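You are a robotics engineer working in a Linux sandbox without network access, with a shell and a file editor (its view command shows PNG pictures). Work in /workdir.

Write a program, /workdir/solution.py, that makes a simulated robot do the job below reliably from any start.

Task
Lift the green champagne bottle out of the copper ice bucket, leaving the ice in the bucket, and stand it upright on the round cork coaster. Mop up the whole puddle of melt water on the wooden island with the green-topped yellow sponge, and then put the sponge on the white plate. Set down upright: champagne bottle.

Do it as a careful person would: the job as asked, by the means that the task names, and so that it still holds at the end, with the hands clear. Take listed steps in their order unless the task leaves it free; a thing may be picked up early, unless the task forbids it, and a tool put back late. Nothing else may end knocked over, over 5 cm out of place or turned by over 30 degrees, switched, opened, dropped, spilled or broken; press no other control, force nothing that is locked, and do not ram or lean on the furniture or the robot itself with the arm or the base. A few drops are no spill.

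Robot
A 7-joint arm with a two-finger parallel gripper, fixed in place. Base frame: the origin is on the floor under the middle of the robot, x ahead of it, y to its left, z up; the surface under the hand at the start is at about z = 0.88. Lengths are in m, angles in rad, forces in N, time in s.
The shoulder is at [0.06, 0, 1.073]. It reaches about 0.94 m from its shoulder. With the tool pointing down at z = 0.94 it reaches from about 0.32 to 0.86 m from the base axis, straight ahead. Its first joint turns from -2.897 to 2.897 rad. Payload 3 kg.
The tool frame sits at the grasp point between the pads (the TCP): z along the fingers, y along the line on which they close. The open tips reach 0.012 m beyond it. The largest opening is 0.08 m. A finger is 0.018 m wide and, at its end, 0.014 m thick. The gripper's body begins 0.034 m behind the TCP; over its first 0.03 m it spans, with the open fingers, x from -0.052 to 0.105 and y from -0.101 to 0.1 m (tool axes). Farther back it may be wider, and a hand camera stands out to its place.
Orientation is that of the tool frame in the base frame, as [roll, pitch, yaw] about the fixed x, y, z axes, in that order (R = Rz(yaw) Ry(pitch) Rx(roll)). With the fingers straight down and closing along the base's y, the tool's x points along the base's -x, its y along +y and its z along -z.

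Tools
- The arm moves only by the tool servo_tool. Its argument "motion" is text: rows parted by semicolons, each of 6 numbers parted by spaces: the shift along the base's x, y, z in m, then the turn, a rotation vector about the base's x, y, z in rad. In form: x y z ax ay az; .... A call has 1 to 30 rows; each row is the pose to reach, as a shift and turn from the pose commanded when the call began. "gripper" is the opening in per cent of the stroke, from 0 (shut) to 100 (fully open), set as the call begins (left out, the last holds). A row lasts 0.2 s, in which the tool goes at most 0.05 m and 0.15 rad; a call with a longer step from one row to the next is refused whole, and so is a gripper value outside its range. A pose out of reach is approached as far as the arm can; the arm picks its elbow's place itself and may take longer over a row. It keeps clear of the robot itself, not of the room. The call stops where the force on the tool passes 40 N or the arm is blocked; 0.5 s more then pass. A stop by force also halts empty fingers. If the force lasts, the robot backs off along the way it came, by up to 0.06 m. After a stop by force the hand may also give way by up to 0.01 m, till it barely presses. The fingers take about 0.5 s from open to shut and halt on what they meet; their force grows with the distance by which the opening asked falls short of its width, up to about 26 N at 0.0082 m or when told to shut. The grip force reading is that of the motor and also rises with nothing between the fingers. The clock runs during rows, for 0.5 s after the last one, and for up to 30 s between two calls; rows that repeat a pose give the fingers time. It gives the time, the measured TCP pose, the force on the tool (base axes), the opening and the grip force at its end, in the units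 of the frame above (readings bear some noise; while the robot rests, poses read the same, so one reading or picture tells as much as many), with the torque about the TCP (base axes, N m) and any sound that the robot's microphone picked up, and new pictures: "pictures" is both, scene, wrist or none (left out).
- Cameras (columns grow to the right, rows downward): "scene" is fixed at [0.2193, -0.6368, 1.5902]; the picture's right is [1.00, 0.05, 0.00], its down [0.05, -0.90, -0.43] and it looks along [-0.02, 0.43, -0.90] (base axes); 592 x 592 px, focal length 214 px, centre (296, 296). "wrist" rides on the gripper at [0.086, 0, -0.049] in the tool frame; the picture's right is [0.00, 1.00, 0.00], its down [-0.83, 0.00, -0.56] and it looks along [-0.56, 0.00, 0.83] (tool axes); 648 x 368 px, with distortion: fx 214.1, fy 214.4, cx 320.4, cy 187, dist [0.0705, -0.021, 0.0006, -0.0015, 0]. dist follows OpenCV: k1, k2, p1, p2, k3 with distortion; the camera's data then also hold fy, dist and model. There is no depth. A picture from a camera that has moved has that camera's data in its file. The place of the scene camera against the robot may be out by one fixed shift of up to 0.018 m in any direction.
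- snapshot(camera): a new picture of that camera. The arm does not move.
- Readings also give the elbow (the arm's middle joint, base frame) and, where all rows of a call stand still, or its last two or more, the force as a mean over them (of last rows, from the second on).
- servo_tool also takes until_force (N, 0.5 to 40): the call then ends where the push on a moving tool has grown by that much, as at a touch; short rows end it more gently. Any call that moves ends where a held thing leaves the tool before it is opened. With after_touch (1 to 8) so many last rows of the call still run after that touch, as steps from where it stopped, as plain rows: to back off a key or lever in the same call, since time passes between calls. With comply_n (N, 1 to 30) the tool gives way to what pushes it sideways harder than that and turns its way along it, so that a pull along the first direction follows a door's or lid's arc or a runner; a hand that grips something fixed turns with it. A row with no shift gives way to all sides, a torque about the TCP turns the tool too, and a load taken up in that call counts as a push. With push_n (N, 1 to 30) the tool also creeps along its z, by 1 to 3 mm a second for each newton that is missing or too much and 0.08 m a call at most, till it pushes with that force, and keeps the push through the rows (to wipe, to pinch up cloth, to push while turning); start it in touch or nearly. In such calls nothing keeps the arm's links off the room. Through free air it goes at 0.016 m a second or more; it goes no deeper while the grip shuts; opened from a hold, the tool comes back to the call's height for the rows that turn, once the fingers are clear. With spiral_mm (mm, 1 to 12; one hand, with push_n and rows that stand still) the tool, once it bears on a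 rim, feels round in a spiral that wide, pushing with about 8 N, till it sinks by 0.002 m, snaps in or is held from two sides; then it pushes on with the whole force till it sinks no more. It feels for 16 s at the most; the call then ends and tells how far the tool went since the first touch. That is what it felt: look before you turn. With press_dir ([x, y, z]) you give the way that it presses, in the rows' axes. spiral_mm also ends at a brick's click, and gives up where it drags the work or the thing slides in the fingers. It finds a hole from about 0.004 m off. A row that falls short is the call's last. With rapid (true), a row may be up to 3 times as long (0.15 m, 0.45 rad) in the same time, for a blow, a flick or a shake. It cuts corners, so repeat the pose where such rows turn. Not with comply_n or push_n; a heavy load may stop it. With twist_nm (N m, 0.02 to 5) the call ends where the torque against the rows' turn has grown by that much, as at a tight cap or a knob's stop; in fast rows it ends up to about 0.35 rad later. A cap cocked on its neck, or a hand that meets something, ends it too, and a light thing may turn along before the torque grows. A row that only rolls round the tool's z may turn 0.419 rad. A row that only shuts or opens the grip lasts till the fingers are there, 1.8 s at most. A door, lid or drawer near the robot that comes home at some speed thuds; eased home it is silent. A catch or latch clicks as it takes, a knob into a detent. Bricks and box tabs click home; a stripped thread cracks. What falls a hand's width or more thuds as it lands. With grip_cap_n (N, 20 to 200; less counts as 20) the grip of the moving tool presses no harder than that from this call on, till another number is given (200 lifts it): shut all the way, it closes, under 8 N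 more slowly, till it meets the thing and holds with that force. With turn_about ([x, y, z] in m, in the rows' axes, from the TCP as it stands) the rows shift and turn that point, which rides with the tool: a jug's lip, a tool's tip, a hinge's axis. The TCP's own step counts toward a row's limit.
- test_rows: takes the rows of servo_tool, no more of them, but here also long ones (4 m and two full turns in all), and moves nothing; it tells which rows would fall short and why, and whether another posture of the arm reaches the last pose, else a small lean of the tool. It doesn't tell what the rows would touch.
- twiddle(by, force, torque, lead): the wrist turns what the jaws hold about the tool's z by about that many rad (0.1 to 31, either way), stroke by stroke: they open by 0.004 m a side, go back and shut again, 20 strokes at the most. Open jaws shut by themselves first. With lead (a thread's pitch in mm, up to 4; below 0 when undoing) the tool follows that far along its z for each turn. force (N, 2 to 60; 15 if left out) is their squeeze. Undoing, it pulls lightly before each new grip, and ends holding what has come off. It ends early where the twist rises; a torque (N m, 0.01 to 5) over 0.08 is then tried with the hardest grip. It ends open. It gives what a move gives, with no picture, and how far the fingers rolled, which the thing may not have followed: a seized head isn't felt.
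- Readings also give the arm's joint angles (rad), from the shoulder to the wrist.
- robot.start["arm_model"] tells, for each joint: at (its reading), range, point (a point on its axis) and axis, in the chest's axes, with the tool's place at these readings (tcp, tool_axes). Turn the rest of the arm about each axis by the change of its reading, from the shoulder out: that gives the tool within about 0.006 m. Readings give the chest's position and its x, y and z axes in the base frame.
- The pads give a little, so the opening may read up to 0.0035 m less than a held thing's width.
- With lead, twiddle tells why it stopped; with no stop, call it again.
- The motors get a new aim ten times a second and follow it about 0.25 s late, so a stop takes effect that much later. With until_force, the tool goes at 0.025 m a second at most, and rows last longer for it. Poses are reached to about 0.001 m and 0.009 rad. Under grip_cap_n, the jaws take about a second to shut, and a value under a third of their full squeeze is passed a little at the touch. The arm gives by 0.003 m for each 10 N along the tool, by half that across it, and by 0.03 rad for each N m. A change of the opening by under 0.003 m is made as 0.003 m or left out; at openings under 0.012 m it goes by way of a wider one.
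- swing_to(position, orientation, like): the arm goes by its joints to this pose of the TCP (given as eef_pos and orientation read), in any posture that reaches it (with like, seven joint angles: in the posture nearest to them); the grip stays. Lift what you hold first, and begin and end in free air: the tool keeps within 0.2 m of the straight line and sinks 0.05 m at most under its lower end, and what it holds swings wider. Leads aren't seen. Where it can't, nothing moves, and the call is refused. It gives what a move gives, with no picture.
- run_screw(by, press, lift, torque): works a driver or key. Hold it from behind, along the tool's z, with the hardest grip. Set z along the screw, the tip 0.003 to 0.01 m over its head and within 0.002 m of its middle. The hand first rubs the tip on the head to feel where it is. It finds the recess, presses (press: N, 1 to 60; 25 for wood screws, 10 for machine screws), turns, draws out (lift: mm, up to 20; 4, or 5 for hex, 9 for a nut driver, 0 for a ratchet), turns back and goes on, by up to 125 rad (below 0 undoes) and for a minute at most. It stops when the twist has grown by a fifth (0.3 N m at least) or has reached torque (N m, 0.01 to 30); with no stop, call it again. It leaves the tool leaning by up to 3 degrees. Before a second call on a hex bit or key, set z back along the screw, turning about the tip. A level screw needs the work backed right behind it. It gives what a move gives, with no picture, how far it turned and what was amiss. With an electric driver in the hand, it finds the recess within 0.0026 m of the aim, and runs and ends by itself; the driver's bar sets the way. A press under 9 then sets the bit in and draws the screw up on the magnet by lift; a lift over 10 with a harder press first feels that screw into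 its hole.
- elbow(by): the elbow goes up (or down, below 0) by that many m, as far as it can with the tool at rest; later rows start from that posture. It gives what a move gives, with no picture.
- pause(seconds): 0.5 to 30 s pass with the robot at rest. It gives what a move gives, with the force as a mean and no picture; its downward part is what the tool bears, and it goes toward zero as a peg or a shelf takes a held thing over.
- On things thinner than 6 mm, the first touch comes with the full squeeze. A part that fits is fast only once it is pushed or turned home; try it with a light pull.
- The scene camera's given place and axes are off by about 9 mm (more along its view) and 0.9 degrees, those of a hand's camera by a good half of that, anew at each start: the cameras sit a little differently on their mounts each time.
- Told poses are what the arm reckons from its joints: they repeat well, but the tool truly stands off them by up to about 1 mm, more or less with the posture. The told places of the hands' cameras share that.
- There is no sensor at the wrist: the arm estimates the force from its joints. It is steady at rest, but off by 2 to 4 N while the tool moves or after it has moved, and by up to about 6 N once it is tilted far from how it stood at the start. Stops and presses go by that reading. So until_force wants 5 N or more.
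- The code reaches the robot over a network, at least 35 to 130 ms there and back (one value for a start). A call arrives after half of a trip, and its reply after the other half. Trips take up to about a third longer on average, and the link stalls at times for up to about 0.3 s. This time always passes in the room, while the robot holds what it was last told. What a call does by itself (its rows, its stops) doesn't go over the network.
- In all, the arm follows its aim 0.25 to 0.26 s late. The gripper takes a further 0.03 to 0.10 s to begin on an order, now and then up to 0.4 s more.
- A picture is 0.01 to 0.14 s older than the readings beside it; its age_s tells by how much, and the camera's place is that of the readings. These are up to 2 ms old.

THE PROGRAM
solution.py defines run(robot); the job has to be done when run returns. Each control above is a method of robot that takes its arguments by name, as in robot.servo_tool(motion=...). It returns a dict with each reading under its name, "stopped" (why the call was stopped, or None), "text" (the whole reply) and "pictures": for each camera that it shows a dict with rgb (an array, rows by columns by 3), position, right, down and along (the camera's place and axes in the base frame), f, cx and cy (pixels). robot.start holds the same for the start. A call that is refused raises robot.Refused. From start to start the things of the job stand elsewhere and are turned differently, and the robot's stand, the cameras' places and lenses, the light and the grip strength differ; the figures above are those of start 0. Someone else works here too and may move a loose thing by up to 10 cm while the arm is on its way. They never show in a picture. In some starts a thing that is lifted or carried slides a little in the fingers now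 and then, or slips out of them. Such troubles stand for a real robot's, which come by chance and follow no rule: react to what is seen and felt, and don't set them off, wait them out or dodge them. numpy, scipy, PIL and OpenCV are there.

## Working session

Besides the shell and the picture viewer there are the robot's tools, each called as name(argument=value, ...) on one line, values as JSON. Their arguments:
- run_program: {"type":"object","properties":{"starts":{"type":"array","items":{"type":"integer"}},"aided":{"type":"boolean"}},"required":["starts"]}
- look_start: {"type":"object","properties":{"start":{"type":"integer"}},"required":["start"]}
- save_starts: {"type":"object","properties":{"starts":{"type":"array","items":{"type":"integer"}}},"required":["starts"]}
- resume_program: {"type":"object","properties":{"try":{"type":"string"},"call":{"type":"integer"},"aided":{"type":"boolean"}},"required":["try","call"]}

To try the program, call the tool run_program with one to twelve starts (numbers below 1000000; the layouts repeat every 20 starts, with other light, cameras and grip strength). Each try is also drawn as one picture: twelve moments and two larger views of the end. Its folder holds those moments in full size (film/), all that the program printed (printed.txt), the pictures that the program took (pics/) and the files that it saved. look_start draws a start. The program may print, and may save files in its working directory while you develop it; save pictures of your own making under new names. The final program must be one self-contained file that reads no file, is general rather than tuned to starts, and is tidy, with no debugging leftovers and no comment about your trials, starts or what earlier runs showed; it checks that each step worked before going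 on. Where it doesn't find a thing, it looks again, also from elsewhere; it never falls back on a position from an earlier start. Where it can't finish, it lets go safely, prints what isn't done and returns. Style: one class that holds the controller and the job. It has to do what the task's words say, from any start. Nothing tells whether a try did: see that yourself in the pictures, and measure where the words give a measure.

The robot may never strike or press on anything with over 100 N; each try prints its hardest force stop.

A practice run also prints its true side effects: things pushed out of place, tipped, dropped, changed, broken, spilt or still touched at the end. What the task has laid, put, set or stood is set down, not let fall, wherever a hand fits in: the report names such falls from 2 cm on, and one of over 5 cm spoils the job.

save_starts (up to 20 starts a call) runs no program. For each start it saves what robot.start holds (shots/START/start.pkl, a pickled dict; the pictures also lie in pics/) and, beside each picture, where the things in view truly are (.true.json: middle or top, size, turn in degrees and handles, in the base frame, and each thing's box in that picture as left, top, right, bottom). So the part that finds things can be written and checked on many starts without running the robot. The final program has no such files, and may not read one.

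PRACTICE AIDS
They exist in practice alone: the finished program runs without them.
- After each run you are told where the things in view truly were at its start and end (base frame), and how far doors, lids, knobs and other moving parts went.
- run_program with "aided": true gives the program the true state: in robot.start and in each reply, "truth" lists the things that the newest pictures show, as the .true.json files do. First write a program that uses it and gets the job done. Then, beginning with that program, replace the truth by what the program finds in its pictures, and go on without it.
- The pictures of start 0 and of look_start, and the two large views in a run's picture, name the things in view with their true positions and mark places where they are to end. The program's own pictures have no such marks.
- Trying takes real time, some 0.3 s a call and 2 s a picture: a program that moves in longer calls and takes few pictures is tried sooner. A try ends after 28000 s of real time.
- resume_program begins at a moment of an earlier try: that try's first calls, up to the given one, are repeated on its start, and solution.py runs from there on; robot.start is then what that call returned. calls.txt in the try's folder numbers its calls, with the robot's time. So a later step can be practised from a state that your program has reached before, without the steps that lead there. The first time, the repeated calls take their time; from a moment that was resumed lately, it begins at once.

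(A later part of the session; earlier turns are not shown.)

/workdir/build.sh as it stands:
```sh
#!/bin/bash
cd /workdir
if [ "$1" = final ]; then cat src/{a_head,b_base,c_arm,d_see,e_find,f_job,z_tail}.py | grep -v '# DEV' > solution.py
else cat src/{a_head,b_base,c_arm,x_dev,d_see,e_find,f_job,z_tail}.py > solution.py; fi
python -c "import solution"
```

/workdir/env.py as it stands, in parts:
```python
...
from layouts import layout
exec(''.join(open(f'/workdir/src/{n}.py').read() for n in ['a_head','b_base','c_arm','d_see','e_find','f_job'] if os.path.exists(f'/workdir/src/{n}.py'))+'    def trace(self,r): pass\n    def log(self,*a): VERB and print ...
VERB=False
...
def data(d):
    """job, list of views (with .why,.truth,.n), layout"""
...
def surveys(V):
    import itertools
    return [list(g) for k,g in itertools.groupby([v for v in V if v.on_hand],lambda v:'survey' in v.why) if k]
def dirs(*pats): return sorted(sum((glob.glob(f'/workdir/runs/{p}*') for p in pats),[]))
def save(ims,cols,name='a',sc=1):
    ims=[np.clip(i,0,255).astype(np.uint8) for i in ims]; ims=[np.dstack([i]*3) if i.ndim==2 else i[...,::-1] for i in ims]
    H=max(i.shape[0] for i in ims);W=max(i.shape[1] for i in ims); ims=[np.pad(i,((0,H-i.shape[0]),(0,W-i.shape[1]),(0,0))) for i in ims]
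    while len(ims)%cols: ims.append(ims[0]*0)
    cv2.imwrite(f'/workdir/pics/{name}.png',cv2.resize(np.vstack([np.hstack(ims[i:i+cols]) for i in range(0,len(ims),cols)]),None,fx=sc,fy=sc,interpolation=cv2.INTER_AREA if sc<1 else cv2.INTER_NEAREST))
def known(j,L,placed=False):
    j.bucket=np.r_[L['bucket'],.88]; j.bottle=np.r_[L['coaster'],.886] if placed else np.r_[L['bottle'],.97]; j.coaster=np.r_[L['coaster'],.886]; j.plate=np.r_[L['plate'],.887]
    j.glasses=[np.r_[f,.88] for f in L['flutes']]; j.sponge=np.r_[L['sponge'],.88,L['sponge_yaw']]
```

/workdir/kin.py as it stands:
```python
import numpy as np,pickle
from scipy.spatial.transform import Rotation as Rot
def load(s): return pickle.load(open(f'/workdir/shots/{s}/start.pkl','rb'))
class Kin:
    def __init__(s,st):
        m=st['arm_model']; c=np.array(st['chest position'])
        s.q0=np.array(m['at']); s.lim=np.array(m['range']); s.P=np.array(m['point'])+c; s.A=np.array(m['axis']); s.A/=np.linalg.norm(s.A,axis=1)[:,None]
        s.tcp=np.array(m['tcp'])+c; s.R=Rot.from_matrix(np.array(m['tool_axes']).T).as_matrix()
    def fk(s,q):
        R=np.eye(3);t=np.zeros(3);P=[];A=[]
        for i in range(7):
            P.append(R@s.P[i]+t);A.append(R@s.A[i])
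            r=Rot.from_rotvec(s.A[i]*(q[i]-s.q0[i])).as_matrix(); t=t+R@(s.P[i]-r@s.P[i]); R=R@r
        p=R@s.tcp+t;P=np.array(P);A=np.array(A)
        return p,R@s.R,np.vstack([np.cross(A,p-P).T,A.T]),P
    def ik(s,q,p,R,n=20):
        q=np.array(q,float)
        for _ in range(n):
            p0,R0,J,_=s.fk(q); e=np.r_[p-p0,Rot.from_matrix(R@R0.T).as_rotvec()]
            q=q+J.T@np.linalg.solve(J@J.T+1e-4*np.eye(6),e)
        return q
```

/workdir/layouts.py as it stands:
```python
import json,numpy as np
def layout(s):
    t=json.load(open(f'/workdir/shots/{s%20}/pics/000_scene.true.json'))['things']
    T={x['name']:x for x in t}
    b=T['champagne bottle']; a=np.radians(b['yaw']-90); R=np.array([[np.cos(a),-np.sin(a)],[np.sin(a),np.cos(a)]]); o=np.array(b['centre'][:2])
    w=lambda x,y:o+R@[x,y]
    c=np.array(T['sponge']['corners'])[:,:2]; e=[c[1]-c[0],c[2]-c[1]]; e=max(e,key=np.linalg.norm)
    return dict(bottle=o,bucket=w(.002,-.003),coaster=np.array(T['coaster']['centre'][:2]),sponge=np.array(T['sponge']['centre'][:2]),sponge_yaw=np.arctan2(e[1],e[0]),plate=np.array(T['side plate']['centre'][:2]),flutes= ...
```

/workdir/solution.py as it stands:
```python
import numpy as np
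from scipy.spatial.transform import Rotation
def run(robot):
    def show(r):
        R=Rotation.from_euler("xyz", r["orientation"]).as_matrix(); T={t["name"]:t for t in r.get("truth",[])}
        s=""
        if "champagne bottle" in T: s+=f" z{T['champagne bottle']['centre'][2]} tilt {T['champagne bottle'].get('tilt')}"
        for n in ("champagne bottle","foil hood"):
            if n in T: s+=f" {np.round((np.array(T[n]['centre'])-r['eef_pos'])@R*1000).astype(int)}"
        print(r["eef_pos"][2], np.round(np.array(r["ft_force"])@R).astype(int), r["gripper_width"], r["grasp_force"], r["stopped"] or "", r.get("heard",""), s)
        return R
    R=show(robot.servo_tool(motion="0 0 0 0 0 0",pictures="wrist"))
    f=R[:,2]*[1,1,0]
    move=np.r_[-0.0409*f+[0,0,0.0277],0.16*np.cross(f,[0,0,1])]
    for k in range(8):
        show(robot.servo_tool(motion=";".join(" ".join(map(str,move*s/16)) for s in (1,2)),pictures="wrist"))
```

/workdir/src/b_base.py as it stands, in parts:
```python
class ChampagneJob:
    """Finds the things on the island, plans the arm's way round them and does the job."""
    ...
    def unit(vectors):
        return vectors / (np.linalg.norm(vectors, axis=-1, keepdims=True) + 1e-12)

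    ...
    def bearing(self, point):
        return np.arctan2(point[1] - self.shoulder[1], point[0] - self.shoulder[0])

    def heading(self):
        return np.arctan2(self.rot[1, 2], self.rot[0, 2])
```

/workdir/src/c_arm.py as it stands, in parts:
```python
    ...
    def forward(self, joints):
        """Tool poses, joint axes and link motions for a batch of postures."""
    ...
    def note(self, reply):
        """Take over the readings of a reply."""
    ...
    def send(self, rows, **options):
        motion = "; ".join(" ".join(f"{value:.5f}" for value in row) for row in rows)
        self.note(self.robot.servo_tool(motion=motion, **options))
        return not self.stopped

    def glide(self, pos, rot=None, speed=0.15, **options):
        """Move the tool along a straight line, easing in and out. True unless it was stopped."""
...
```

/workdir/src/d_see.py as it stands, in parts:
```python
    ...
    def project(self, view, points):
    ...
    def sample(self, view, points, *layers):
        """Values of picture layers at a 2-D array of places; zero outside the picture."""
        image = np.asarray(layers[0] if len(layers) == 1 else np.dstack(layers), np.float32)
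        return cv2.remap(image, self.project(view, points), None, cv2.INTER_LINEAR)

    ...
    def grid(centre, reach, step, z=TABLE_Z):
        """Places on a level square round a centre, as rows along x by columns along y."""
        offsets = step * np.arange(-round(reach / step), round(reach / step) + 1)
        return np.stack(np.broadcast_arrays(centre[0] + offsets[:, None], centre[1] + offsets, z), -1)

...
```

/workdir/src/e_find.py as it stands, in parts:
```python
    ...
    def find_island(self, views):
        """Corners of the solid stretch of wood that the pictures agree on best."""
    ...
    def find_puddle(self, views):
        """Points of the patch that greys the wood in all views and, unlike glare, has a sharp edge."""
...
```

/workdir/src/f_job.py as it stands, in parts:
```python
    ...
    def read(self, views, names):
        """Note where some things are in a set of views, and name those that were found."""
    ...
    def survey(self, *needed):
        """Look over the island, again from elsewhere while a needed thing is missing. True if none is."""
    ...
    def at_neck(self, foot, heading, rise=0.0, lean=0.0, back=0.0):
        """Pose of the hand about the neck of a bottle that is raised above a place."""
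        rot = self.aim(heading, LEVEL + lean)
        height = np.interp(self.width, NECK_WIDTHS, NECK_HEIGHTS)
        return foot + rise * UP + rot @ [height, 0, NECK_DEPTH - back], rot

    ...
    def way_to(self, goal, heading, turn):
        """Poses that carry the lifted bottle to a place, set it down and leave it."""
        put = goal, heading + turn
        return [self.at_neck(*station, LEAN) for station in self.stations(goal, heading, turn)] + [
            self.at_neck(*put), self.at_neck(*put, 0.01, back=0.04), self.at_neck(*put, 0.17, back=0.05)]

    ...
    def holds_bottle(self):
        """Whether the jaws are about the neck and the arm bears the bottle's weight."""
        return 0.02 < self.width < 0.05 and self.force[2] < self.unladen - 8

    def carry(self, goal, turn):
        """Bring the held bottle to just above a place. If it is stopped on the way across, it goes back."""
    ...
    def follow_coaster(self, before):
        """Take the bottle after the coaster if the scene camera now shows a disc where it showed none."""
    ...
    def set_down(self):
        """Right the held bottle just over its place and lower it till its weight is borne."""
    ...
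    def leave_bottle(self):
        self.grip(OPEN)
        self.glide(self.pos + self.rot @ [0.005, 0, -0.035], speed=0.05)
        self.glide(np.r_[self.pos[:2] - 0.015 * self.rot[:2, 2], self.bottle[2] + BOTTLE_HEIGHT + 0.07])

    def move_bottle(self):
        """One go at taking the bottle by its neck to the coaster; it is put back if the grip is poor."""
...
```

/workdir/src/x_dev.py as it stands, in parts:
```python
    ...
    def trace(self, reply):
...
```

resume_program(try="027_start303", call=24, aided=true)

```text
start 303: the program ran to its end; ended at 85 s after 9 calls; force stops 0; side effects: champagne is still touched; picture: runs/030_start303/film.png
truly, at the start (base frame, m): champagne bottle middle [0.54, 0.37, 1.12], turned -180.0 degrees; coaster middle [0.317, 0.36, 0.883], turned -45.0 degrees; sponge middle [0.035, 0.654, 0.896]; side plate middle [0.014, 0.873, 0.89], turned 16.0 degrees; champagne flute middle [0.035, 0.401, 1.023], turned -180.0 degrees; champagne flute middle [-0.027, 0.502, 1.023], turned -180.0 degrees; foil cutter middle [0.152, 0.41, 0.886], turned -20.0 degrees; foil cutter jaw middle [0.138, 0.384, 0.886], turned to -0.0 degrees (shut 0.0, open 22.0); right bucket ring handle middle [0.422, 0.38, 1.033], turned to 0.1 degrees (shut 0.0, open 150.0)
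truly, at the end (base frame, m): champagne bottle middle [0.516, 0.365, 1.129], turned -170.0 degrees; coaster middle [0.317, 0.36, 0.883], turned -45.0 degrees; sponge middle [0.035, 0.654, 0.896]; side plate middle [0.014, 0.873, 0.89], turned 16.0 degrees; champagne cork middle [0.499, 0.363, 1.277], turned -170.0 degrees; foil hood middle [0.497, 0.367, 1.281], turned -170.0 degrees; wire cork cage middle [0.499, 0.363, 1.281], turned -170.0 degrees; right bucket ring handle middle [0.422, 0.38, 1.033], turned to 0.1 degrees (shut 0.0, open 150.0); copper ice bucket middle [0.543, 0.372, 0.993], turned 176.0 degrees; ice cube middle [0.552, 0.391, 0.948], turned -82.0 degrees; ice cube middle [0.478, 0.376, 0.948], turned -94.0 degrees; ice cube middle [0.491, 0.333, 0.948], turned -55.0 degrees; ice cube middle [0.573, 0.356, 0.948], turned -80.0 degrees; ice cube middle [0.608, 0.378, 0.948], turned -155.0 degrees; ice cube middle [0.552, 0.433, 0.937], turned 169.0 degrees; ice cube middle [0.592, 0.412, 0.937], turned 30.0 degrees
truly, parts that move: foil cutter jaw turns from 0 (shut) to 22 (open) degrees: -0 at the start, -0 to -0 on the way, -0 at the end; right bucket ring handle turns from 0 (shut) to 150 (open) degrees: 0.1 at the start, 0.1 to 0.1 on the way, 0.1 at the end
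1.1948 [ 0  4 -7] 0.0335 33.1    z1.12 tilt 0 [-75   0 -13] [ 78  -5 -16]
1.1956 [-10   4  -4] 0.0335 33.1    z1.12 tilt 2 [-75   0 -14] [ 78  -6 -16]
1.1979 [-18   2  -4] 0.0335 33.2    z1.122 tilt 3 [-75   0 -13] [ 78  -5 -16]
1.2109 [-2  3 -5] 0.0353 0.1    z1.12 tilt 0 [-90   1 -17] [63 -6 -7]
1.2093 [-7  1 -4] 0.0346 33.2    z1.12 tilt 1 [-88   0 -16] [65 -5 -8]
1.2109 [-14   1  -7] 0.0331 33.0    z1.121 tilt 2 [-88   1 -19] [63 -6 -9]
1.215 [-17   3  -7] 0.0313 32.8    z1.123 tilt 4 [-90   1 -19] [ 62  -6 -12]
1.2183 [-17   2  -7] 0.0313 33.0    z1.126 tilt 5 [-91   1 -19] [ 62  -6 -12]
1.2221 [-17   2  -7] 0.0313 32.9    z1.13 tilt 7 [-90   1 -19] [ 63  -6 -13]
```

```bash
cd /workdir && ls runs/029_start318/pics | head -4; python - <<'EOF'
import cv2,glob,numpy as np
g=lambda d:sorted(glob.glob(f'runs/{d}/pics/*wrist.png'))
a,b,c=g('028_start318'),g('029_start318'),g('030_start303'); print(len(a),len(b),len(c))
fs=[b[-9],b[-7],b[-6],b[-1],a[-1],c[-9],c[-7],c[-6],c[-1]]
ims=[cv2.resize(cv2.imread(f),None,fx=.7,fy=.7,interpolation=cv2.INTER_AREA) for f in fs]
cv2.imwrite('pics/a.png',np.vstack([np.hstack(ims[i:i+3]) for i in (0,3,6)]))
EOF
```

```text
033_wrist.json
033_wrist.png
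034_wrist.json
034_wrist.png
10 9 9
```

View /workdir/pics/a.png

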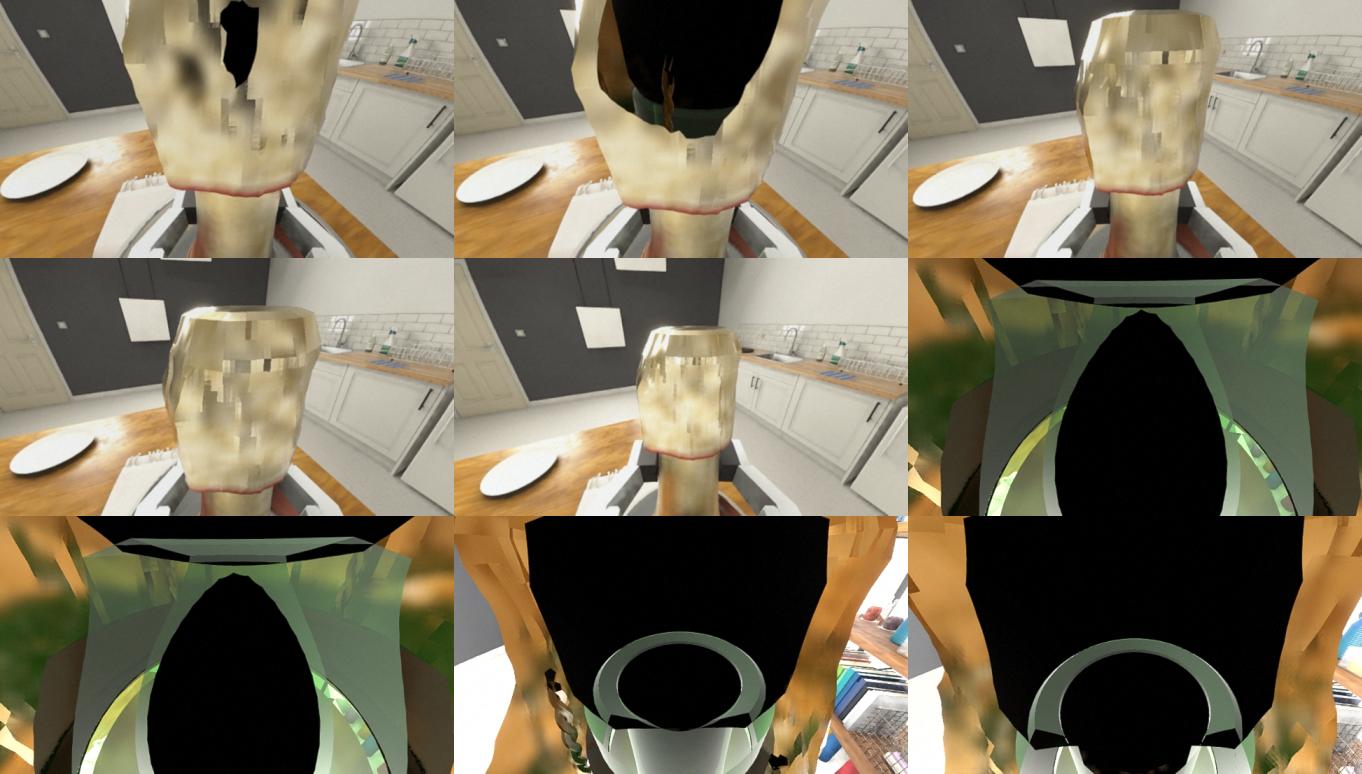

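```bash
cd /workdir && cat > ed.py <<'EOF'
class Ed:
    def __init__(s,n): s.p=f'/workdir/src/{n}.py'; s.s=open(s.p).read()
    def rep(s,a,b):
        assert s.s.count(a)==1,(s.s.count(a),a); s.s=s.s.replace(a,b); open(s.p,'w').write(s.s)
    def between(s,a,b,new):
        i=s.s.index(a); k=s.s.index(b,i); s.s=s.s[:i]+new+s.s[k:]; open(s.p,'w').write(s.s)
EOF
python - <<'EOF'
from ed import Ed
e=Ed('f_job')
e.between("        high = max(tops, default=goal[2])","    def way_to(",'''        high = max([top + 0.058 for top in tops] + [goal[2] + 0.028])
        return [(self.bottle, heading, high - self.bottle[2])] + [
            (goal, heading + turn, min(rise, high - goal[2])) for rise in (np.inf, 0.06, 0.014)]

''')
e.between("    def set_down(","    def leave_bottle(",'''    def set_down(self):
        """Right the held bottle just over its place and lower it till its weight is borne.

        A bottle that has slid touches early, and it leans less than the hand does.
        """
        place = self.bottle, self.heading()
        if self.glide(*self.at_neck(*place, 0.014, LEAN), speed=0.015, until_force=10) and self.width > 0.031:
            sway = np.interp(self.width, (0.031, 0.034), (-0.005, 0.005))
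            self.glide(*self.at_neck(*place, 0.003, back=sway), speed=0.015, until_force=20)
        if self.rot[2, 2] > 0.6 * LEAN:
            pos, rot = self.at_neck(*place, lean=LEAN / 2, back=-0.01)
            self.glide(self.pos + 0.007 * UP, speed=0.02)
            self.glide(np.r_[pos[:2], self.pos[2]], rot, speed=0.02)
        for _ in range(25):
            if self.force[2] > self.unladen - 5:
                break
            self.send([[0, 0, -0.0015, 0, 0, 0]])

''')
e.rep('''    def move_bottle(self):
        """One go at taking the bottle by its neck to the coaster; it is put back if the grip is poor."""
''','''    def move_bottle(self, fussy):
        """One go at taking the bottle by its neck to the coaster; it is put back if it sits badly."""
''')
e.between("        lifted = self.width > 0.0305","    # ------------------------------------------------------------------ the sponge",'''        lifted = self.width > 0.029 and self.glide(*self.at_neck(self.bottle, heading, 0.028, LEAN), speed=0.015)
        wedged = 0.0315 < self.width < 0.0349
        if lifted and self.holds_bottle() and (wedged or not fussy) and self.carry(self.coaster, turn):
            self.follow_coaster(discs)
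        if self.holds_bottle():
            self.set_down()
        self.leave_bottle()

    def stand_bottle(self):
        """Move the bottle till the pictures show it upright on the coaster."""
        if any(thing is None for thing in (self.bucket, self.bottle, self.coaster)):
            return False
        for fussy in (True, True, False, False, False):
            self.move_bottle(fussy)
            if not self.survey("bottle"):
                return False
            if np.linalg.norm(self.bottle - self.coaster) < (0.014 if fussy else 0.02):
                return True
        return False

''')
EOF
cat > mkres.py <<'EOF'
# mkres.py rundir placed 'code'  -> solution.py that restores the state and runs code
import sys,os
from env import *
d='/workdir/runs/'+sys.argv[1]; j,V,L=data(d); known(j,L,int(sys.argv[2]))
W=surveys(V)[0][:6]; b=j.bottle; known(j,L); j.puddle=j.find_puddle(W); j.bottle=b
st={n:getattr(j,n) for n in LOOSE_THINGS+('puddle','island','mount')}
r0=pickle.load(open(d+'/r000.pkl','rb')); r0['pictures']={}
os.system('./build.sh'); s=open('solution.py').read().split('def run(robot):')[0]
s+=f'''def run(robot):
    import pickle
    r0,st=pickle.loads({pickle.dumps((r0,st))!r})
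    self=ChampagneJob(SimpleNamespace(start=r0)); self.robot=robot; vars(self).update(st); self.note(robot.start)
'''+''.join('    '+l+'\n' for l in sys.argv[3].split('\n'))
open('solution.py','w').write(s)
EOF
cat > short.sh <<'EOF'
#!/bin/bash
sed 's/ q=\[[^]]*\]//; s/{.stop.*//; s/t=[0-9.]* cpu=[0-9]* //; s/the force on the tool//; s/; the commanded.*//' $1/trace.txt | grep -v "truth" | cut -c1-${2:-170}
EOF
chmod +x short.sh; python mkres.py 027_start318 0 'self.unladen=0.8; self.set_down(); self.leave_bottle(); self.look(); print([t for t in self.reply["truth"] if t["name"]=="champagne bottle"])'
```

```text
(no output)
```

resume_program(try="027_start318", call=26, aided=true)

```text
start 318: the program ran to its end; ended at 62 s after 10 calls; force stops 0; side effects: none; picture: runs/031_start318/film.png
truly, at the start (base frame, m): champagne bottle middle [0.64, 0.37, 1.12], turned -180.0 degrees; coaster middle [0.412, 0.375, 0.883], turned 108.0 degrees; sponge middle [0.008, 0.735, 0.896]; side plate middle [0.236, 0.885, 0.89], turned -171.0 degrees; champagne flute middle [0.135, 0.401, 1.023], turned -180.0 degrees; foil hood middle [0.639, 0.376, 1.273], turned -180.0 degrees; right bucket ring handle middle [0.522, 0.38, 1.033], turned to 0.1 degrees (shut 0.0, open 150.0); champagne flute middle [0.073, 0.502, 1.023], turned -180.0 degrees
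truly, at the end (base frame, m): champagne bottle middle [0.64, 0.372, 1.12], turned 172.0 degrees; coaster middle [0.412, 0.375, 0.883], turned 108.0 degrees; sponge middle [0.008, 0.735, 0.896]; side plate middle [0.236, 0.885, 0.89], turned -171.0 degrees; foil hood middle [0.64, 0.377, 1.273], turned 172.0 degrees; right bucket ring handle middle [0.522, 0.38, 1.033], turned to 0.1 degrees (shut 0.0, open 150.0); copper ice bucket middle [0.643, 0.372, 0.993], turned 176.0 degrees
truly, parts that move: right bucket ring handle turns from 0 (shut) to 150 (open) degrees: 0.1 at the start, 0.1 to 0.1 on the way, 0.1 at the end
[{'name': 'champagne bottle', 'centre': [0.64, 0.372, 1.12], 'size': [0.088, 0.088, 0.3], 'yaw': 172.0, 'tilt': 0, 'foot_top_z': [0.97, 1.27]}]
```

```bash
cd /workdir && ./short.sh runs/031_start318; python mkres.py 027_start303 1 'self.unladen=-0.5; self.set_down(); self.leave_bottle()'
```

```text
  [0] __init__<run<<module> p=[0.3097 0.225 1.3101] F=[0.0 0.0 0.0] w=0.08 g=0.2 room=  
  [1] run<<module><_run_code p=[0.6324 0.3511 1.2208] F=[-2.6 0.7 -18.1] w=0.035 g=27.1 room=0.047  
  [2] glide<set_down p=[0.6326 0.3512 1.2201] F=[-1.3 0.8 -10.8] w=0.0347 g=26.1 room=0.047 stopped in row 4:  changed by as much as was asked
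  [3] glide<set_down p=[0.6324 0.3512 1.2269] F=[-1.7 0.0 -17.7] w=0.0347 g=26.3 room=0.053  
  [4] glide<set_down p=[0.6415 0.3765 1.2277] F=[-3.0 -1.5 -15.9] w=0.0338 g=26.7 room=0.061  
  [5] set_down<run p=[0.6417 0.3765 1.2277] F=[-2.9 -1.3 -10.9] w=0.0338 g=27.1 room=0.061  
  [6] set_down<run p=[0.6416 0.3766 1.2276] F=[-3.3 -1.3 -5.1] w=0.0338 g=27.2 room=0.061  
  [7] set_down<run p=[0.6414 0.3767 1.2275] F=[-3.4 -1.4 1.8] w=0.0338 g=26.8 room=0.061  
  [8] grip<leave_bottle p=[0.6414 0.3769 1.2277] F=[-2.0 -1.3 -1.1] w=0.08 g=0.0 room=0.061  
  [9] glide<leave_bottle p=[0.6288 0.3438 1.2253] F=[-0.6 1.6 -0.8] w=0.08 g=0.1 room=0.059  
  [10] glide<leave_bottle p=[0.6227 0.3296 1.3639] F=[-2.2 1.0 -0.6] w=0.08 g=0.0 room=0.133  
  [11] look<run p=[0.6228 0.3296 1.364] F=[-2.3 1.1 -0.5] w=0.08 g=0.2 room=0.133  
```

resume_program(try="027_start303", call=29)

```text
start 303: the program ran to its end; ended at 122 s after 21 calls; force stops 0; side effects: none; picture: runs/032_start303/film.png
truly, at the start (base frame, m): champagne bottle middle [0.54, 0.37, 1.12], turned -180.0 degrees; coaster middle [0.317, 0.36, 0.883], turned -45.0 degrees; sponge middle [0.035, 0.654, 0.896]; side plate middle [0.014, 0.873, 0.89], turned 16.0 degrees; champagne flute middle [0.035, 0.401, 1.023], turned -180.0 degrees; champagne flute middle [-0.027, 0.502, 1.023], turned -180.0 degrees; foil cutter middle [0.152, 0.41, 0.886], turned -20.0 degrees; foil cutter jaw middle [0.138, 0.384, 0.886], turned to -0.0 degrees (shut 0.0, open 22.0); right bucket ring handle middle [0.422, 0.38, 1.033], turned to 0.1 degrees (shut 0.0, open 150.0)
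truly, at the end (base frame, m): champagne bottle middle [0.319, 0.36, 1.036], turned -177.0 degrees; coaster middle [0.317, 0.36, 0.883], turned -45.0 degrees; sponge middle [0.035, 0.654, 0.896]; side plate middle [0.014, 0.873, 0.89], turned 16.0 degrees; foil hood middle [0.318, 0.365, 1.189], turned -177.0 degrees; right bucket ring handle middle [0.422, 0.38, 1.033], turned to 0.1 degrees (shut 0.0, open 150.0); champagne flute middle [0.035, 0.401, 1.023], turned -180.0 degrees; ice cube middle [0.478, 0.361, 0.948], turned -79.0 degrees; ice cube middle [0.501, 0.329, 0.948], turned -79.0 degrees; copper ice bucket middle [0.543, 0.372, 0.993], turned 176.0 degrees; champagne flute middle [-0.027, 0.502, 1.023], turned -180.0 degrees; foil cutter jaw middle [0.138, 0.384, 0.886], turned to -0.0 degrees (shut 0.0, open 22.0); foil cutter middle [0.152, 0.41, 0.886], turned -20.0 degrees; ice cube middle [0.538, 0.352, 0.948], turned -80.0 degrees; ice cube middle [0.541, 0.31, 0.936], turned -171.0 degrees; ice cube middle [0.556, 0.391, 0.948], turned -85.0 degrees
truly, parts that move: foil cutter jaw turns from 0 (shut) to 22 (open) degrees: -0 at the start, -0 to -0 on the way, -0 at the end; right bucket ring handle turns from 0 (shut) to 150 (open) degrees: 0.1 at the start, 0.1 to 0.1 on the way, 0.1 at the end
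```

```bash
cd /workdir && ./short.sh runs/032_start303
```

```text
  [0] __init__<run<<module> p=[0.1003 0.5025 1.2491] F=[0.0 0.0 0.0] w=0.0799 g=0.0 room=  
  [1] run<<module><_run_code p=[0.2977 0.3546 1.1288] F=[-3.4 -2.8 -12.1] w=0.0302 g=32.8 room=0.035 stopped in row 9:  changed by as much as was asked
  [2] glide<set_down p=[0.2949 0.3529 1.1377] F=[-3.2 -4.3 -19.8] w=0.0302 g=32.9 room=0.034  
  [3] glide<set_down p=[0.2945 0.353 1.1445] F=[-3.2 -4.7 -18.2] w=0.0302 g=33.1 room=0.035  
  [4] glide<set_down p=[0.3223 0.3617 1.1442] F=[-4.5 -3.9 -19.4] w=0.0302 g=33.2 room=0.038  
  [5] set_down<run p=[0.3222 0.3617 1.1437] F=[-4.4 -3.9 -18.8] w=0.0302 g=33.0 room=0.039  
  [6] set_down<run p=[0.3229 0.3611 1.1413] F=[-4.4 -3.7 -18.5] w=0.0302 g=32.7 room=0.039  
  [7] set_down<run p=[0.3227 0.3611 1.1406] F=[-4.5 -3.6 -17.8] w=0.0302 g=33.4 room=0.039  
  [8] set_down<run p=[0.3226 0.3613 1.1386] F=[-4.0 -3.0 -18.3] w=0.0302 g=33.4 room=0.039  
  [9] set_down<run p=[0.3225 0.3616 1.1368] F=[-3.7 -2.8 -18.6] w=0.0302 g=32.6 room=0.039  
  [10] set_down<run p=[0.3225 0.3614 1.1351] F=[-3.6 -3.0 -18.7] w=0.0302 g=33.1 room=0.039  
  [11] set_down<run p=[0.3224 0.3614 1.1337] F=[-3.9 -3.3 -18.1] w=0.0302 g=33.2 room=0.039  
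  [12] set_down<run p=[0.3224 0.3619 1.1329] F=[-3.6 -2.9 -18.6] w=0.0302 g=32.7 room=0.038  
  [13] set_down<run p=[0.3222 0.362 1.1312] F=[-3.6 -2.8 -19.0] w=0.0302 g=33.5 room=0.038  
  [14] set_down<run p=[0.3221 0.3621 1.1297] F=[-4.4 -3.2 -19.3] w=0.0302 g=33.0 room=0.039  
  [15] set_down<run p=[0.3218 0.362 1.1282] F=[-4.5 -3.7 -19.4] w=0.0302 g=32.6 room=0.038  
  [16] set_down<run p=[0.3232 0.3614 1.1265] F=[-5.2 -3.7 -19.3] w=0.0302 g=33.2 room=0.039  
  [17] set_down<run p=[0.3232 0.3617 1.1262] F=[-4.3 -3.0 -15.1] w=0.0302 g=33.0 room=0.038  
  [18] set_down<run p=[0.3237 0.3619 1.1261] F=[-3.6 -2.8 -8.1] w=0.0302 g=33.0 room=0.039  
  [19] set_down<run p=[0.3237 0.3626 1.1261] F=[-2.4 -3.0 -2.4] w=0.0302 g=33.1 room=0.038  
  [20] grip<leave_bottle p=[0.324 0.3626 1.126] F=[-4.9 -3.4 -3.0] w=0.0799 g=0.2 room=0.038  
  [21] glide<leave_bottle p=[0.2887 0.3507 1.1248] F=[-4.3 -2.3 -2.7] w=0.0799 g=0.2 room=0.033  
  [22] glide<leave_bottle p=[0.2748 0.346 1.2812] F=[-3.2 -3.9 -3.7] w=0.0799 g=0.0 room=0.057  
```

```bash
cd /workdir && python - <<'EOF'
from ed import Ed
e=Ed('f_job')
e.rep('''        for _ in range(25):
            if self.force[2] > self.unladen - 5:
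                break
            self.send([[0, 0, -0.0015, 0, 0, 0]])
''','''        for _ in range(60):
            if self.force[2] > self.unladen - 5 or not self.send([[0, 0, -0.0015, 0, 0, 0]]):
                break
''')
EOF
sed -n '/\[87\]/,/\[103\]/p' runs/027_start308/trace.txt | sed 's/{.stop.*//; s/cpu=[0-9]* //; s/; the commanded.*//' | cut -c1-230; echo;  sed -n '/^rooms/,$p' runs/027_start313/trace.txt | grep -E "^rooms|^share|take_sponge|found sponge|^enter [^ ]* \[[^ ]* *[^ ]+ +[^ ]+ +[^ ]+ *\] " | grep -v "swing<" | sed 's/cpu=[0-9]* //' | cut -c1-190 | grep -vE "^enter 0.0[5-9]|^enter 0.1" | head -24
```

```text
  [87] t=207.7 glide<<genexpr> p=[0.1921 0.5439 0.9013] F=[0.9 -4.3 5.5] w=0.0394 g=7.9 q=[1.27 0.53 0.04 1.73 0.06 1.38 0.15] room=0.054  
  [88] t=209.7 glide<<genexpr> p=[0.2279 0.5295 0.9025] F=[-2.0 0.6 3.8] w=0.0396 g=7.7 q=[1.22 0.52 0.03 1.75 0.04 1.37 0.09] room=0.056  
  [89] t=211.5 glide<mop p=[0.2293 0.5281 0.9606] F=[0.0 -0.6 -0.8] w=0.0393 g=7.0 q=[1.21 0.44 0.04 1.71 0.04 1.49 0.1] room=0.055  
  [90] t=212.2 look<holds_sponge p=[0.2292 0.5281 0.9605] F=[0.0 -0.6 -0.5] w=0.0393 g=6.7 q=[1.21 0.44 0.04 1.71 0.04 1.49 0.1] room=0.055  
share 1.0 63.0
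enter 0.109 [-1.68   0.301  0.22 ] [ 1.38  0.56 -0.09  1.35 -0.    1.53 -0.17]
  [91] t=213.9 swing<enter<peek p=[0.235 0.6265 1.0252] F=[0.3 -2.4 0.0] w=0.0393 g=6.3 q=[1.35 0.56 -0.05 1.35 -0.02 1.53 -0.15] room=0.110  
  [92] t=214.7 look<peek p=[0.2352 0.6262 1.0256] F=[0.1 -2.8 0.0] w=0.0393 g=6.5 q=[1.35 0.56 -0.05 1.35 -0.02 1.53 -0.15] room=0.110  
enter 0.057 [-0.417  0.548  0.255] [ 1.54  0.31  0.14  1.76 -0.52  1.39 -0.87]
  [93] t=216.7 swing<enter<peek p=[0.1181 0.5953 1.0296] F=[1.0 -0.4 -1.2] w=0.0393 g=6.1 q=[1.5 0.38 0.12 1.66 -0.44 1.46 -0.77] room=0.064 the arm was blocked (forearm on something outside)
   drops 0 0.028
  [94] t=217.6 look<holds_sponge p=[0.1174 0.5954 1.0294] F=[1.0 -0.5 -0.3] w=0.0393 g=7.0 q=[1.5 0.38 0.12 1.66 -0.44 1.46 -0.77] room=0.064  
share 1.0 63.0
enter 0.027 [ 1.197  0.082  0.132 -0.024  0.002] [ 1.06  0.97  0.6   1.19 -0.83  0.58 -2.42]
  [95] t=220.4 swing<enter<put_sponge_away p=[0.091 0.5906 1.0185] F=[0.3 0.2 -0.9] w=0.0393 g=6.6 q=[1.51 0.37 0.16 1.69 -0.44 1.44 -0.82] room=0.063 the arm was blocked (forearm on something outside)
enter 0.024 [-2.003] [ 1.26  0.44 -0.02  1.71  0.05  1.5   0.08]
  [96] t=223.9 swing<enter<park_sponge p=[0.2309 0.528 0.9622] F=[1.1 -1.2 -0.8] w=0.0393 g=6.9 q=[1.27 0.44 -0.04 1.7 0.06 1.5 0.08] room=0.054  {'the forearm leant on something, up to 15 N': '', 'hardest press of base, trunk or 
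  [97] t=226.3 glide<park_sponge p=[0.2299 0.5271 0.9036] F=[1.1 -1.1 3.6] w=0.0396 g=7.1 q=[1.26 0.51 -0.02 1.75 0.06 1.37 0.07] room=0.053  {'hardest press of base, trunk or arm so far': '31 N', 'stops so far': 2}
  [98] t=228.1 grip<lay_sponge p=[0.2298 0.5272 0.9014] F=[1.8 -1.0 0.4] w=0.0696 g=0.1 q=[1.26 0.51 -0.02 1.76 0.06 1.36 0.08] room=0.053  {'hardest press of base, trunk or arm so far': '31 N', 'stops so far': 2}
  [99] t=230.3 glide<lay_sponge p=[0.2301 0.527 0.9628] F=[0.7 -1.3 -0.4] w=0.0696 g=0.0 q=[1.25 0.44 -0.01 1.7 0.05 1.5 0.08] room=0.054  {'hardest press of base, trunk or arm so far': '31 N', 'stops so far': 2}
  [100] t=232.1 grip<lay_sponge p=[0.23 0.5271 0.9628] F=[0.7 -1.3 -0.4] w=0.0796 g=0.1 q=[1.25 0.44 -0.01 1.7 0.05 1.5 0.08] room=0.054  {'hardest press of base, trunk or arm so far': '31 N', 'stops so far': 2}
enter 0.075 [-0.004 -0.016 -0.021 -0.012] [ 1.37  0.2   0.26  0.91 -0.03  2.28  0.1 ]
  [101] t=233.7 swing<enter<look_from p=[0.1427 0.5648 1.1842] F=[1.0 -0.5 -0.1] w=0.0796 g=0.0 q=[1.32 0.32 0.11 1.31 0.01 1.89 0.09] room=0.105  {'hardest press of base, trunk or arm so far': '31 N', 'stops so far': 2}
  [102] t=235.3 swing<enter<look_from p=[0.0572 0.4837 1.3899] F=[0.7 0.1 0.1] w=0.0796 g=0.1 q=[1.4 0.2 0.22 0.91 -0.02 2.28 0.09] room=0.076  {'hardest press of base, trunk or arm so far': '31 N', 'stops so far': 2}
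  [103] t=236.1 look<look_from p=[0.0569 0.4841 1.389] F=[-0.1 0.1 0.6] w=0.0796 g=0.0 q=[1.4 0.2 0.22 0.91 -0.02 2.29 0.09] room=0.076  {'hardest press of base, trunk or arm so far': '31 N', 'stops so far': 2}

rooms 0.5 [0.019 0.006 0.014]
rooms 0.6 [0.021 0.008 0.014]
rooms 0.4 [0.021 0.005 0.013]
rooms 0.7 [0.022 0.007 0.015]
rooms 0.25 [ 0.021 -0.004  0.013]
rooms -0.3 [0.02  0.003 0.011]
rooms 0.85 [0.023 0.005 0.016]
rooms -0.5 [0.021 0.016 0.014]
enter 0.021 [-0.562 -0.03  -0.01 ] [ 1.38  0.8  -0.25  1.31  0.63  0.67 -0.82]
  [59] t=198.7 look<take_sponge p=[0.3384 0.7705 0.964] F=[1.2 -2.0 2.3] w=0.0799 g=0.1 q=[1.34 0.79 -0.19 1.32 0.58 0.65 -0.8] room=0.022  
share 1.0 81.0
  [60] t=201.2 glide<take_sponge p=[0.3388 0.7704 0.9042] F=[0.0 -1.1 0.6] w=0.0799 g=0.1 q=[1.31 0.88 -0.14 1.32 0.6 0.56 -0.85] room=0.015  
  [61] t=202.0 look<take_sponge p=[0.3389 0.7704 0.9041] F=[0.0 -1.2 0.6] w=0.0799 g=0.1 q=[1.31 0.88 -0.14 1.32 0.6 0.56 -0.85] room=0.015  
share 0.76961565 81.0
  [62] t=203.9 glide<take_sponge p=[0.3383 0.7706 0.9638] F=[0.5 -2.9 -1.8] w=0.0799 g=0.0 q=[1.33 0.79 -0.17 1.32 0.55 0.64 -0.79] room=0.020  
found sponge [0.338, 0.77, 0.88, -1.456]
rooms 0.5 [0.019 0.006 0.016]
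rooms 0.6 [0.021 0.008 0.017]
rooms 0.4 [0.022 0.005 0.015]
rooms 0.7 [0.021 0.007 0.013]
rooms 0.25 [ 0.021 -0.004  0.011]
rooms -0.3 [0.02  0.003 0.015]
rooms 0.85 [0.023 0.004 0.016]
rooms -0.5 [0.02  0.016 0.016]
```

```bash
cd /workdir && python - <<'EOF'
from env import *
j,V,L=data('runs/027_start308'); known(j,L,1)
print('scene cam',[v.origin for v in V if not v.on_hand][0], 'glasses',j.glasses)
q=np.array([1.5,.38,.12,1.66,-.44,1.46,-.77]); a=j.forward(q); print(a.pivots[0])
r=pickle.load(open('runs/027_start308/r094.pkl','rb')); print(r['text'][-600:])
EOF
grep "found glasses" runs/027_start308/trace.txt; grep "\[96\]" runs/027_start308/trace.txt | cut -c150-; ls runs/027_start308/film
```

```text
scene cam [ 0.223 -0.47   1.611] glasses [array([0.035, 0.401, 0.88 ]), array([-0.027,  0.502,  0.88 ])]
[[0.06  0.    1.073]
 [0.06  0.    1.073]
 [0.068 0.117 1.366]
 [0.064 0.193 1.336]
 [0.044 0.573 1.237]
 [0.044 0.573 1.237]
 [0.077 0.624 1.113]]
time_s: 217.6
eef_pos: [0.1174, 0.5954, 1.0294]
orientation: [-3.14, -0.511, -0.63]
ft_force: [1.0, -0.5, -0.3]
mean force: [1.05, -0.51, -0.26]
torque: [0.11, -0.03, -0.01]
gripper_width: 0.0393
grasp_force: 7.0
joint angles: [1.497, 0.377, 0.122, 1.655, -0.44, 1.464, -0.768]
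elbow: [0.0641, 0.1931, 1.337]
joints allow a turn about the tool's z of: [2.967, -2.967]
chest position: [-0.0002, 0.0, 1.0729]
chest axes: [[1.0, 0.0, 0.0], [0.0, 1.0, 0.0], [0.0, 0.0, 1.0]]
stops so far: 1
found glasses [[0.035, 0.4, 0.88]]
found glasses [[0.035, 0.4, 0.88]]
found glasses [[0.035, 0.4, 0.88]]
54  {'the forearm leant on something, up to 15 N': '', 'hardest press of base, trunk or arm so far': '31 N', 'stops so far': 2}
00_0s.png
01_19s.png
02_61s.png
03_77s.png
04_91s.png
05_107s.png
06_121s.png
07_159s.png
08_192s.png
09_226s.png
10_253s.png
11_306s.png
```

View /workdir/runs/027_start308/film.png

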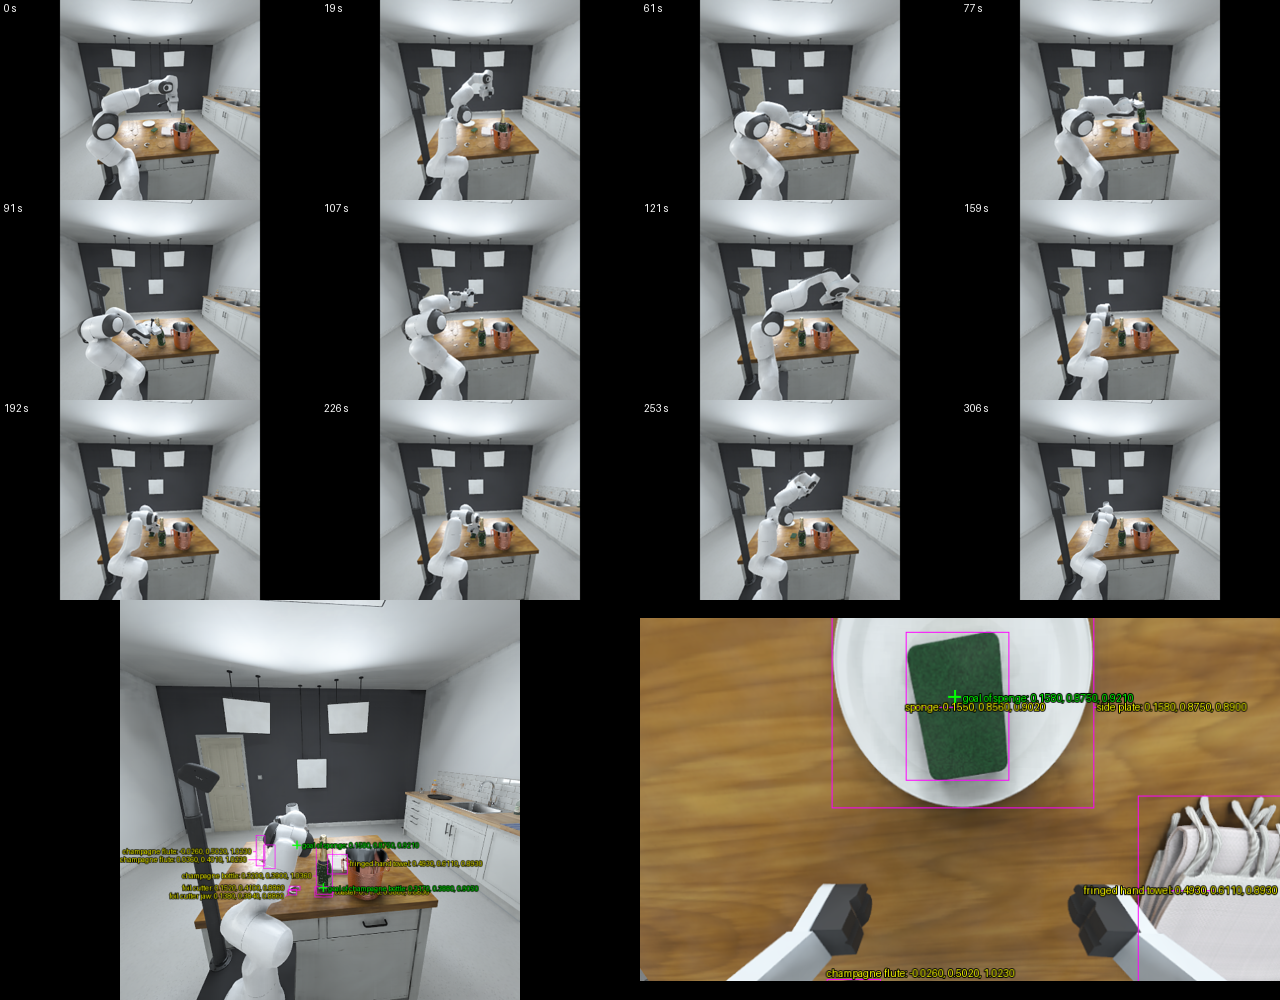

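```bash
cd /workdir && for d in runs/02[367]_*; do echo -n "${d: -3} "; grep "dark_rim" $d/trace.txt | head -2 | sed 's/.*rim//' | tr -d '\n'; echo; done; cat > t6.py <<'EOF'
from env import *
d=sys.argv[1]
j,V,L=data('runs/'+d); W=[v for v in V if v.on_hand and 'survey' in v.why][:6]; known(j,L)
ims=[]
for g in j.glasses:
  for v in W:
    u=j.project(v,g+.27*UP).astype(int); im=np.pad(v.rgb,((40,40),(40,40),(0,0)))
    c=im[max(u[1],0):max(u[1],0)+80,max(u[0],0):max(u[0],0)+80]
    if c.shape[:2]!=(80,80) or u.min()<0: c=np.zeros((80,80,3))
    c=cv2.resize(c,None,fx=2.5,fy=2.5,interpolation=cv2.INTER_CUBIC)
    for s in SPOKES[::4]:
        p=(j.project(v,g+.0264*s+.285*UP)-u+40.5)*2.5; cv2.circle(c,(int(p[0]),int(p[1])),1,(255,0,0),-1)
    ims.append(c)
save(ims,6)
EOF
python t6.py 027_start308
```

```text
201  [0.56, 0.55, 0.17] [0.56, 0.53, 0.19]
202  [0.75, 0.64, 0.19] [0.78, 0.63, 0.19]
206  [0.64, 0.6, 0.16] [0.64, 0.62, 0.17]
207  [0.65, 0.63, 0.12] [0.69, 0.61, 0.12]
211  [0.66, 0.64, 0.14] [0.64, 0.62, 0.14]
212  [0.72, 0.62, 0.18] [0.69, 0.63, 0.16]
214  [0.7, 0.66, 0.17] [0.73, 0.65, 0.14]
219  [0.63, 0.5, 0.23] [0.61, 0.48, 0.14]
301  [0.7, 0.35, 0.16] [0.71, 0.44, 0.14]
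300  [0.79, 0.75, 0.25] [0.81, 0.73, 0.25]
303  [0.7, 0.69, 0.14] [0.7, 0.68, 0.16]
304  [0.74, 0.7, 0.11] [0.74, 0.73, 0.17]
305  [0.7, 0.69, 0.11] [0.68, 0.66, 0.13]
308  [0.64, 0.18, 0.09] [0.67, 0.09, 0.05]
309  [0.64, 0.61, 0.19] [0.62, 0.58, 0.2]
313  [0.76, 0.72, 0.12] [0.76, 0.76, 0.1]
315  [0.63, 0.54, 0.18] [0.63, 0.54, 0.19]
316  [0.53, 0.51, 0.16] [0.51, 0.46, 0.19]
317  [0.52, 0.46, 0.04] [0.51, 0.51, 0.14]
318  [0.75, 0.69, 0.2] [0.74, 0.67, 0.17]
```

View /workdir/pics/a.png

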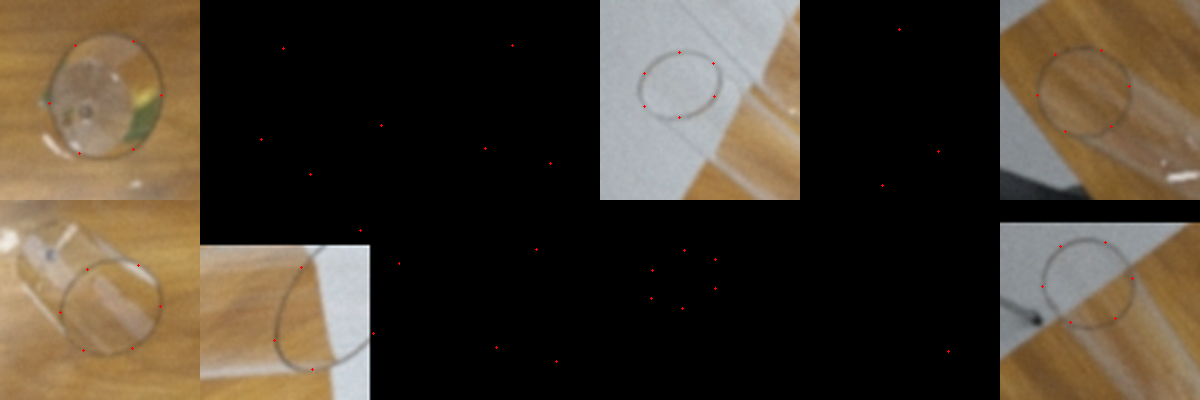

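```bash
cd /workdir && cat > t8.py <<'EOF'
from env import *
for d in dirs(*sys.argv[1:]):
    j,V,L=data(d); W=surveys(V)[0][:6]; known(j,L)
    def rep():
        sides=j.island[[1,3]]-j.island[0]; n=np.linalg.norm(sides,axis=1)
        m=min((n/2-np.abs((p[:2]-j.island.mean(0))@j.unit(sides).T)).min() for p in [*j.glasses,j.bucket,j.coaster,j.plate,j.sponge])
        return f'{np.sort(n).round(2)} m {m:.3f} b {j.bearing(j.island.mean(0)):.2f}'
    a=rep(); j.island=j.find_island(W); b=rep(); j.island=j.find_island(W+V[:2]); print(d[-3:],a,'|',b,'|',rep())
EOF
python t8.py 023 026 027
```

```text
201 [0.83 1.22] m 0.079 b 0.85 | [0.8  1.24] m 0.047 b 0.82 | [0.83 1.24] m 0.082 b 0.82
202 [0.83 1.24] m 0.077 b 1.10 | [0.82 1.24] m 0.093 b 1.06 | [0.85 1.27] m 0.097 b 1.08
206 [0.8 1.4] m 0.122 b 1.03 | [0.8 1.2] m 0.124 b 1.14 | [0.82 1.61] m 0.142 b 0.91
207 [0.83 1.27] m 0.101 b -0.28 | [0.82 1.21] m 0.121 b -0.26 | [0.85 1.27] m 0.121 b -0.29
211 [0.84 1.28] m 0.122 b -0.26 | [0.8  1.19] m 0.118 b -0.24 | [0.84 1.28] m 0.125 b -0.26
212 [0.82 1.22] m 0.141 b 1.10 | [0.8  1.27] m 0.118 b 1.08 | [0.82 1.29] m 0.132 b 1.07
214 [0.81 1.2 ] m 0.078 b 0.33 | [0.79 1.19] m 0.064 b 0.35 | [0.81 1.21] m 0.078 b 0.33
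219 [0.87 1.34] m 0.057 b -0.32 | [1.21 1.41] m 0.111 b -0.57 | [1.29 1.4 ] m 0.166 b -0.53
301 [0.83 1.53] m 0.054 b 0.63 | [0.79 1.2 ] m 0.047 b 0.84 | [0.83 1.53] m 0.054 b 0.63
300 [0.81 1.22] m 0.058 b -1.11 | [0.79 1.2 ] m 0.044 b -1.09 | [0.81 1.22] m 0.058 b -1.11
303 [0.81 1.2 ] m 0.116 b 1.22 | [0.82 1.24] m 0.130 b 1.18 | [0.82 1.24] m 0.130 b 1.18
304 [0.81 1.21] m 0.075 b 0.41 | [0.8 1.2] m 0.058 b 0.41 | [0.82 1.21] m 0.077 b 0.41
305 [0.81 1.23] m 0.100 b 1.06 | [0.81 1.25] m 0.110 b 1.06 | [0.82 1.3 ] m 0.110 b 1.03
308 [0.86 0.9 ] m -0.047 b 1.01 | [0.85 1.22] m 0.169 b 1.19 | [0.9  1.23] m 0.188 b 1.18
309 [0.81 1.22] m 0.110 b -0.47 | [0.8  1.25] m 0.124 b -0.53 | [0.84 1.27] m 0.132 b -0.51
313 [0.82 1.23] m 0.132 b 1.20 | [0.8  1.28] m 0.122 b 1.14 | [0.82 1.3 ] m 0.132 b 1.15
315 [0.81 1.22] m 0.058 b 0.31 | [0.8  1.22] m 0.045 b 0.31 | [0.81 1.22] m 0.058 b 0.31
316 [0.81 1.22] m 0.085 b 0.30 | [0.79 1.19] m 0.071 b 0.31 | [0.81 1.22] m 0.085 b 0.30
317 [0.87 1.04] m 0.076 b 0.99 | [0.83 1.28] m 0.086 b 1.07 | [0.9  1.28] m 0.116 b 1.07
318 [0.83 1.23] m 0.132 b 1.06 | [0.82 1.27] m 0.142 b 1.05 | [0.84 1.3 ] m 0.142 b 1.04
```

```bash
cd /workdir && cat > t9.py <<'EOF'
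from env import *
ims=[]
for d in ['023_start219','023_start206','026_start301','027_start308']:
    j,V,L=data('runs/'+d); W=surveys(V)[0][:6]
    P=j.grid(j.shoulder,1.4,.01)
    for U in (V[:2],W):
        n=sum(j.sample(v,P,v.clear) for v in U); rgb=sum(j.sample(v,P,v.rgb*v.clear[...,None]) for v in U)/np.maximum(n,1)[...,None]
        c=j.find_island(U); rgb=rgb.astype(np.uint8).copy(); cv2.polylines(rgb,[np.int32((c-j.shoulder[:2])[:,::-1]*100+140)],True,(255,0,0))
        ims.append(rgb)
    ims.append(sum(j.sample(v,P,v.wood)>.5 for v in W)*50)
save(ims,6,sc=.85)
EOF
python t9.py
```

```text
(no output)
```

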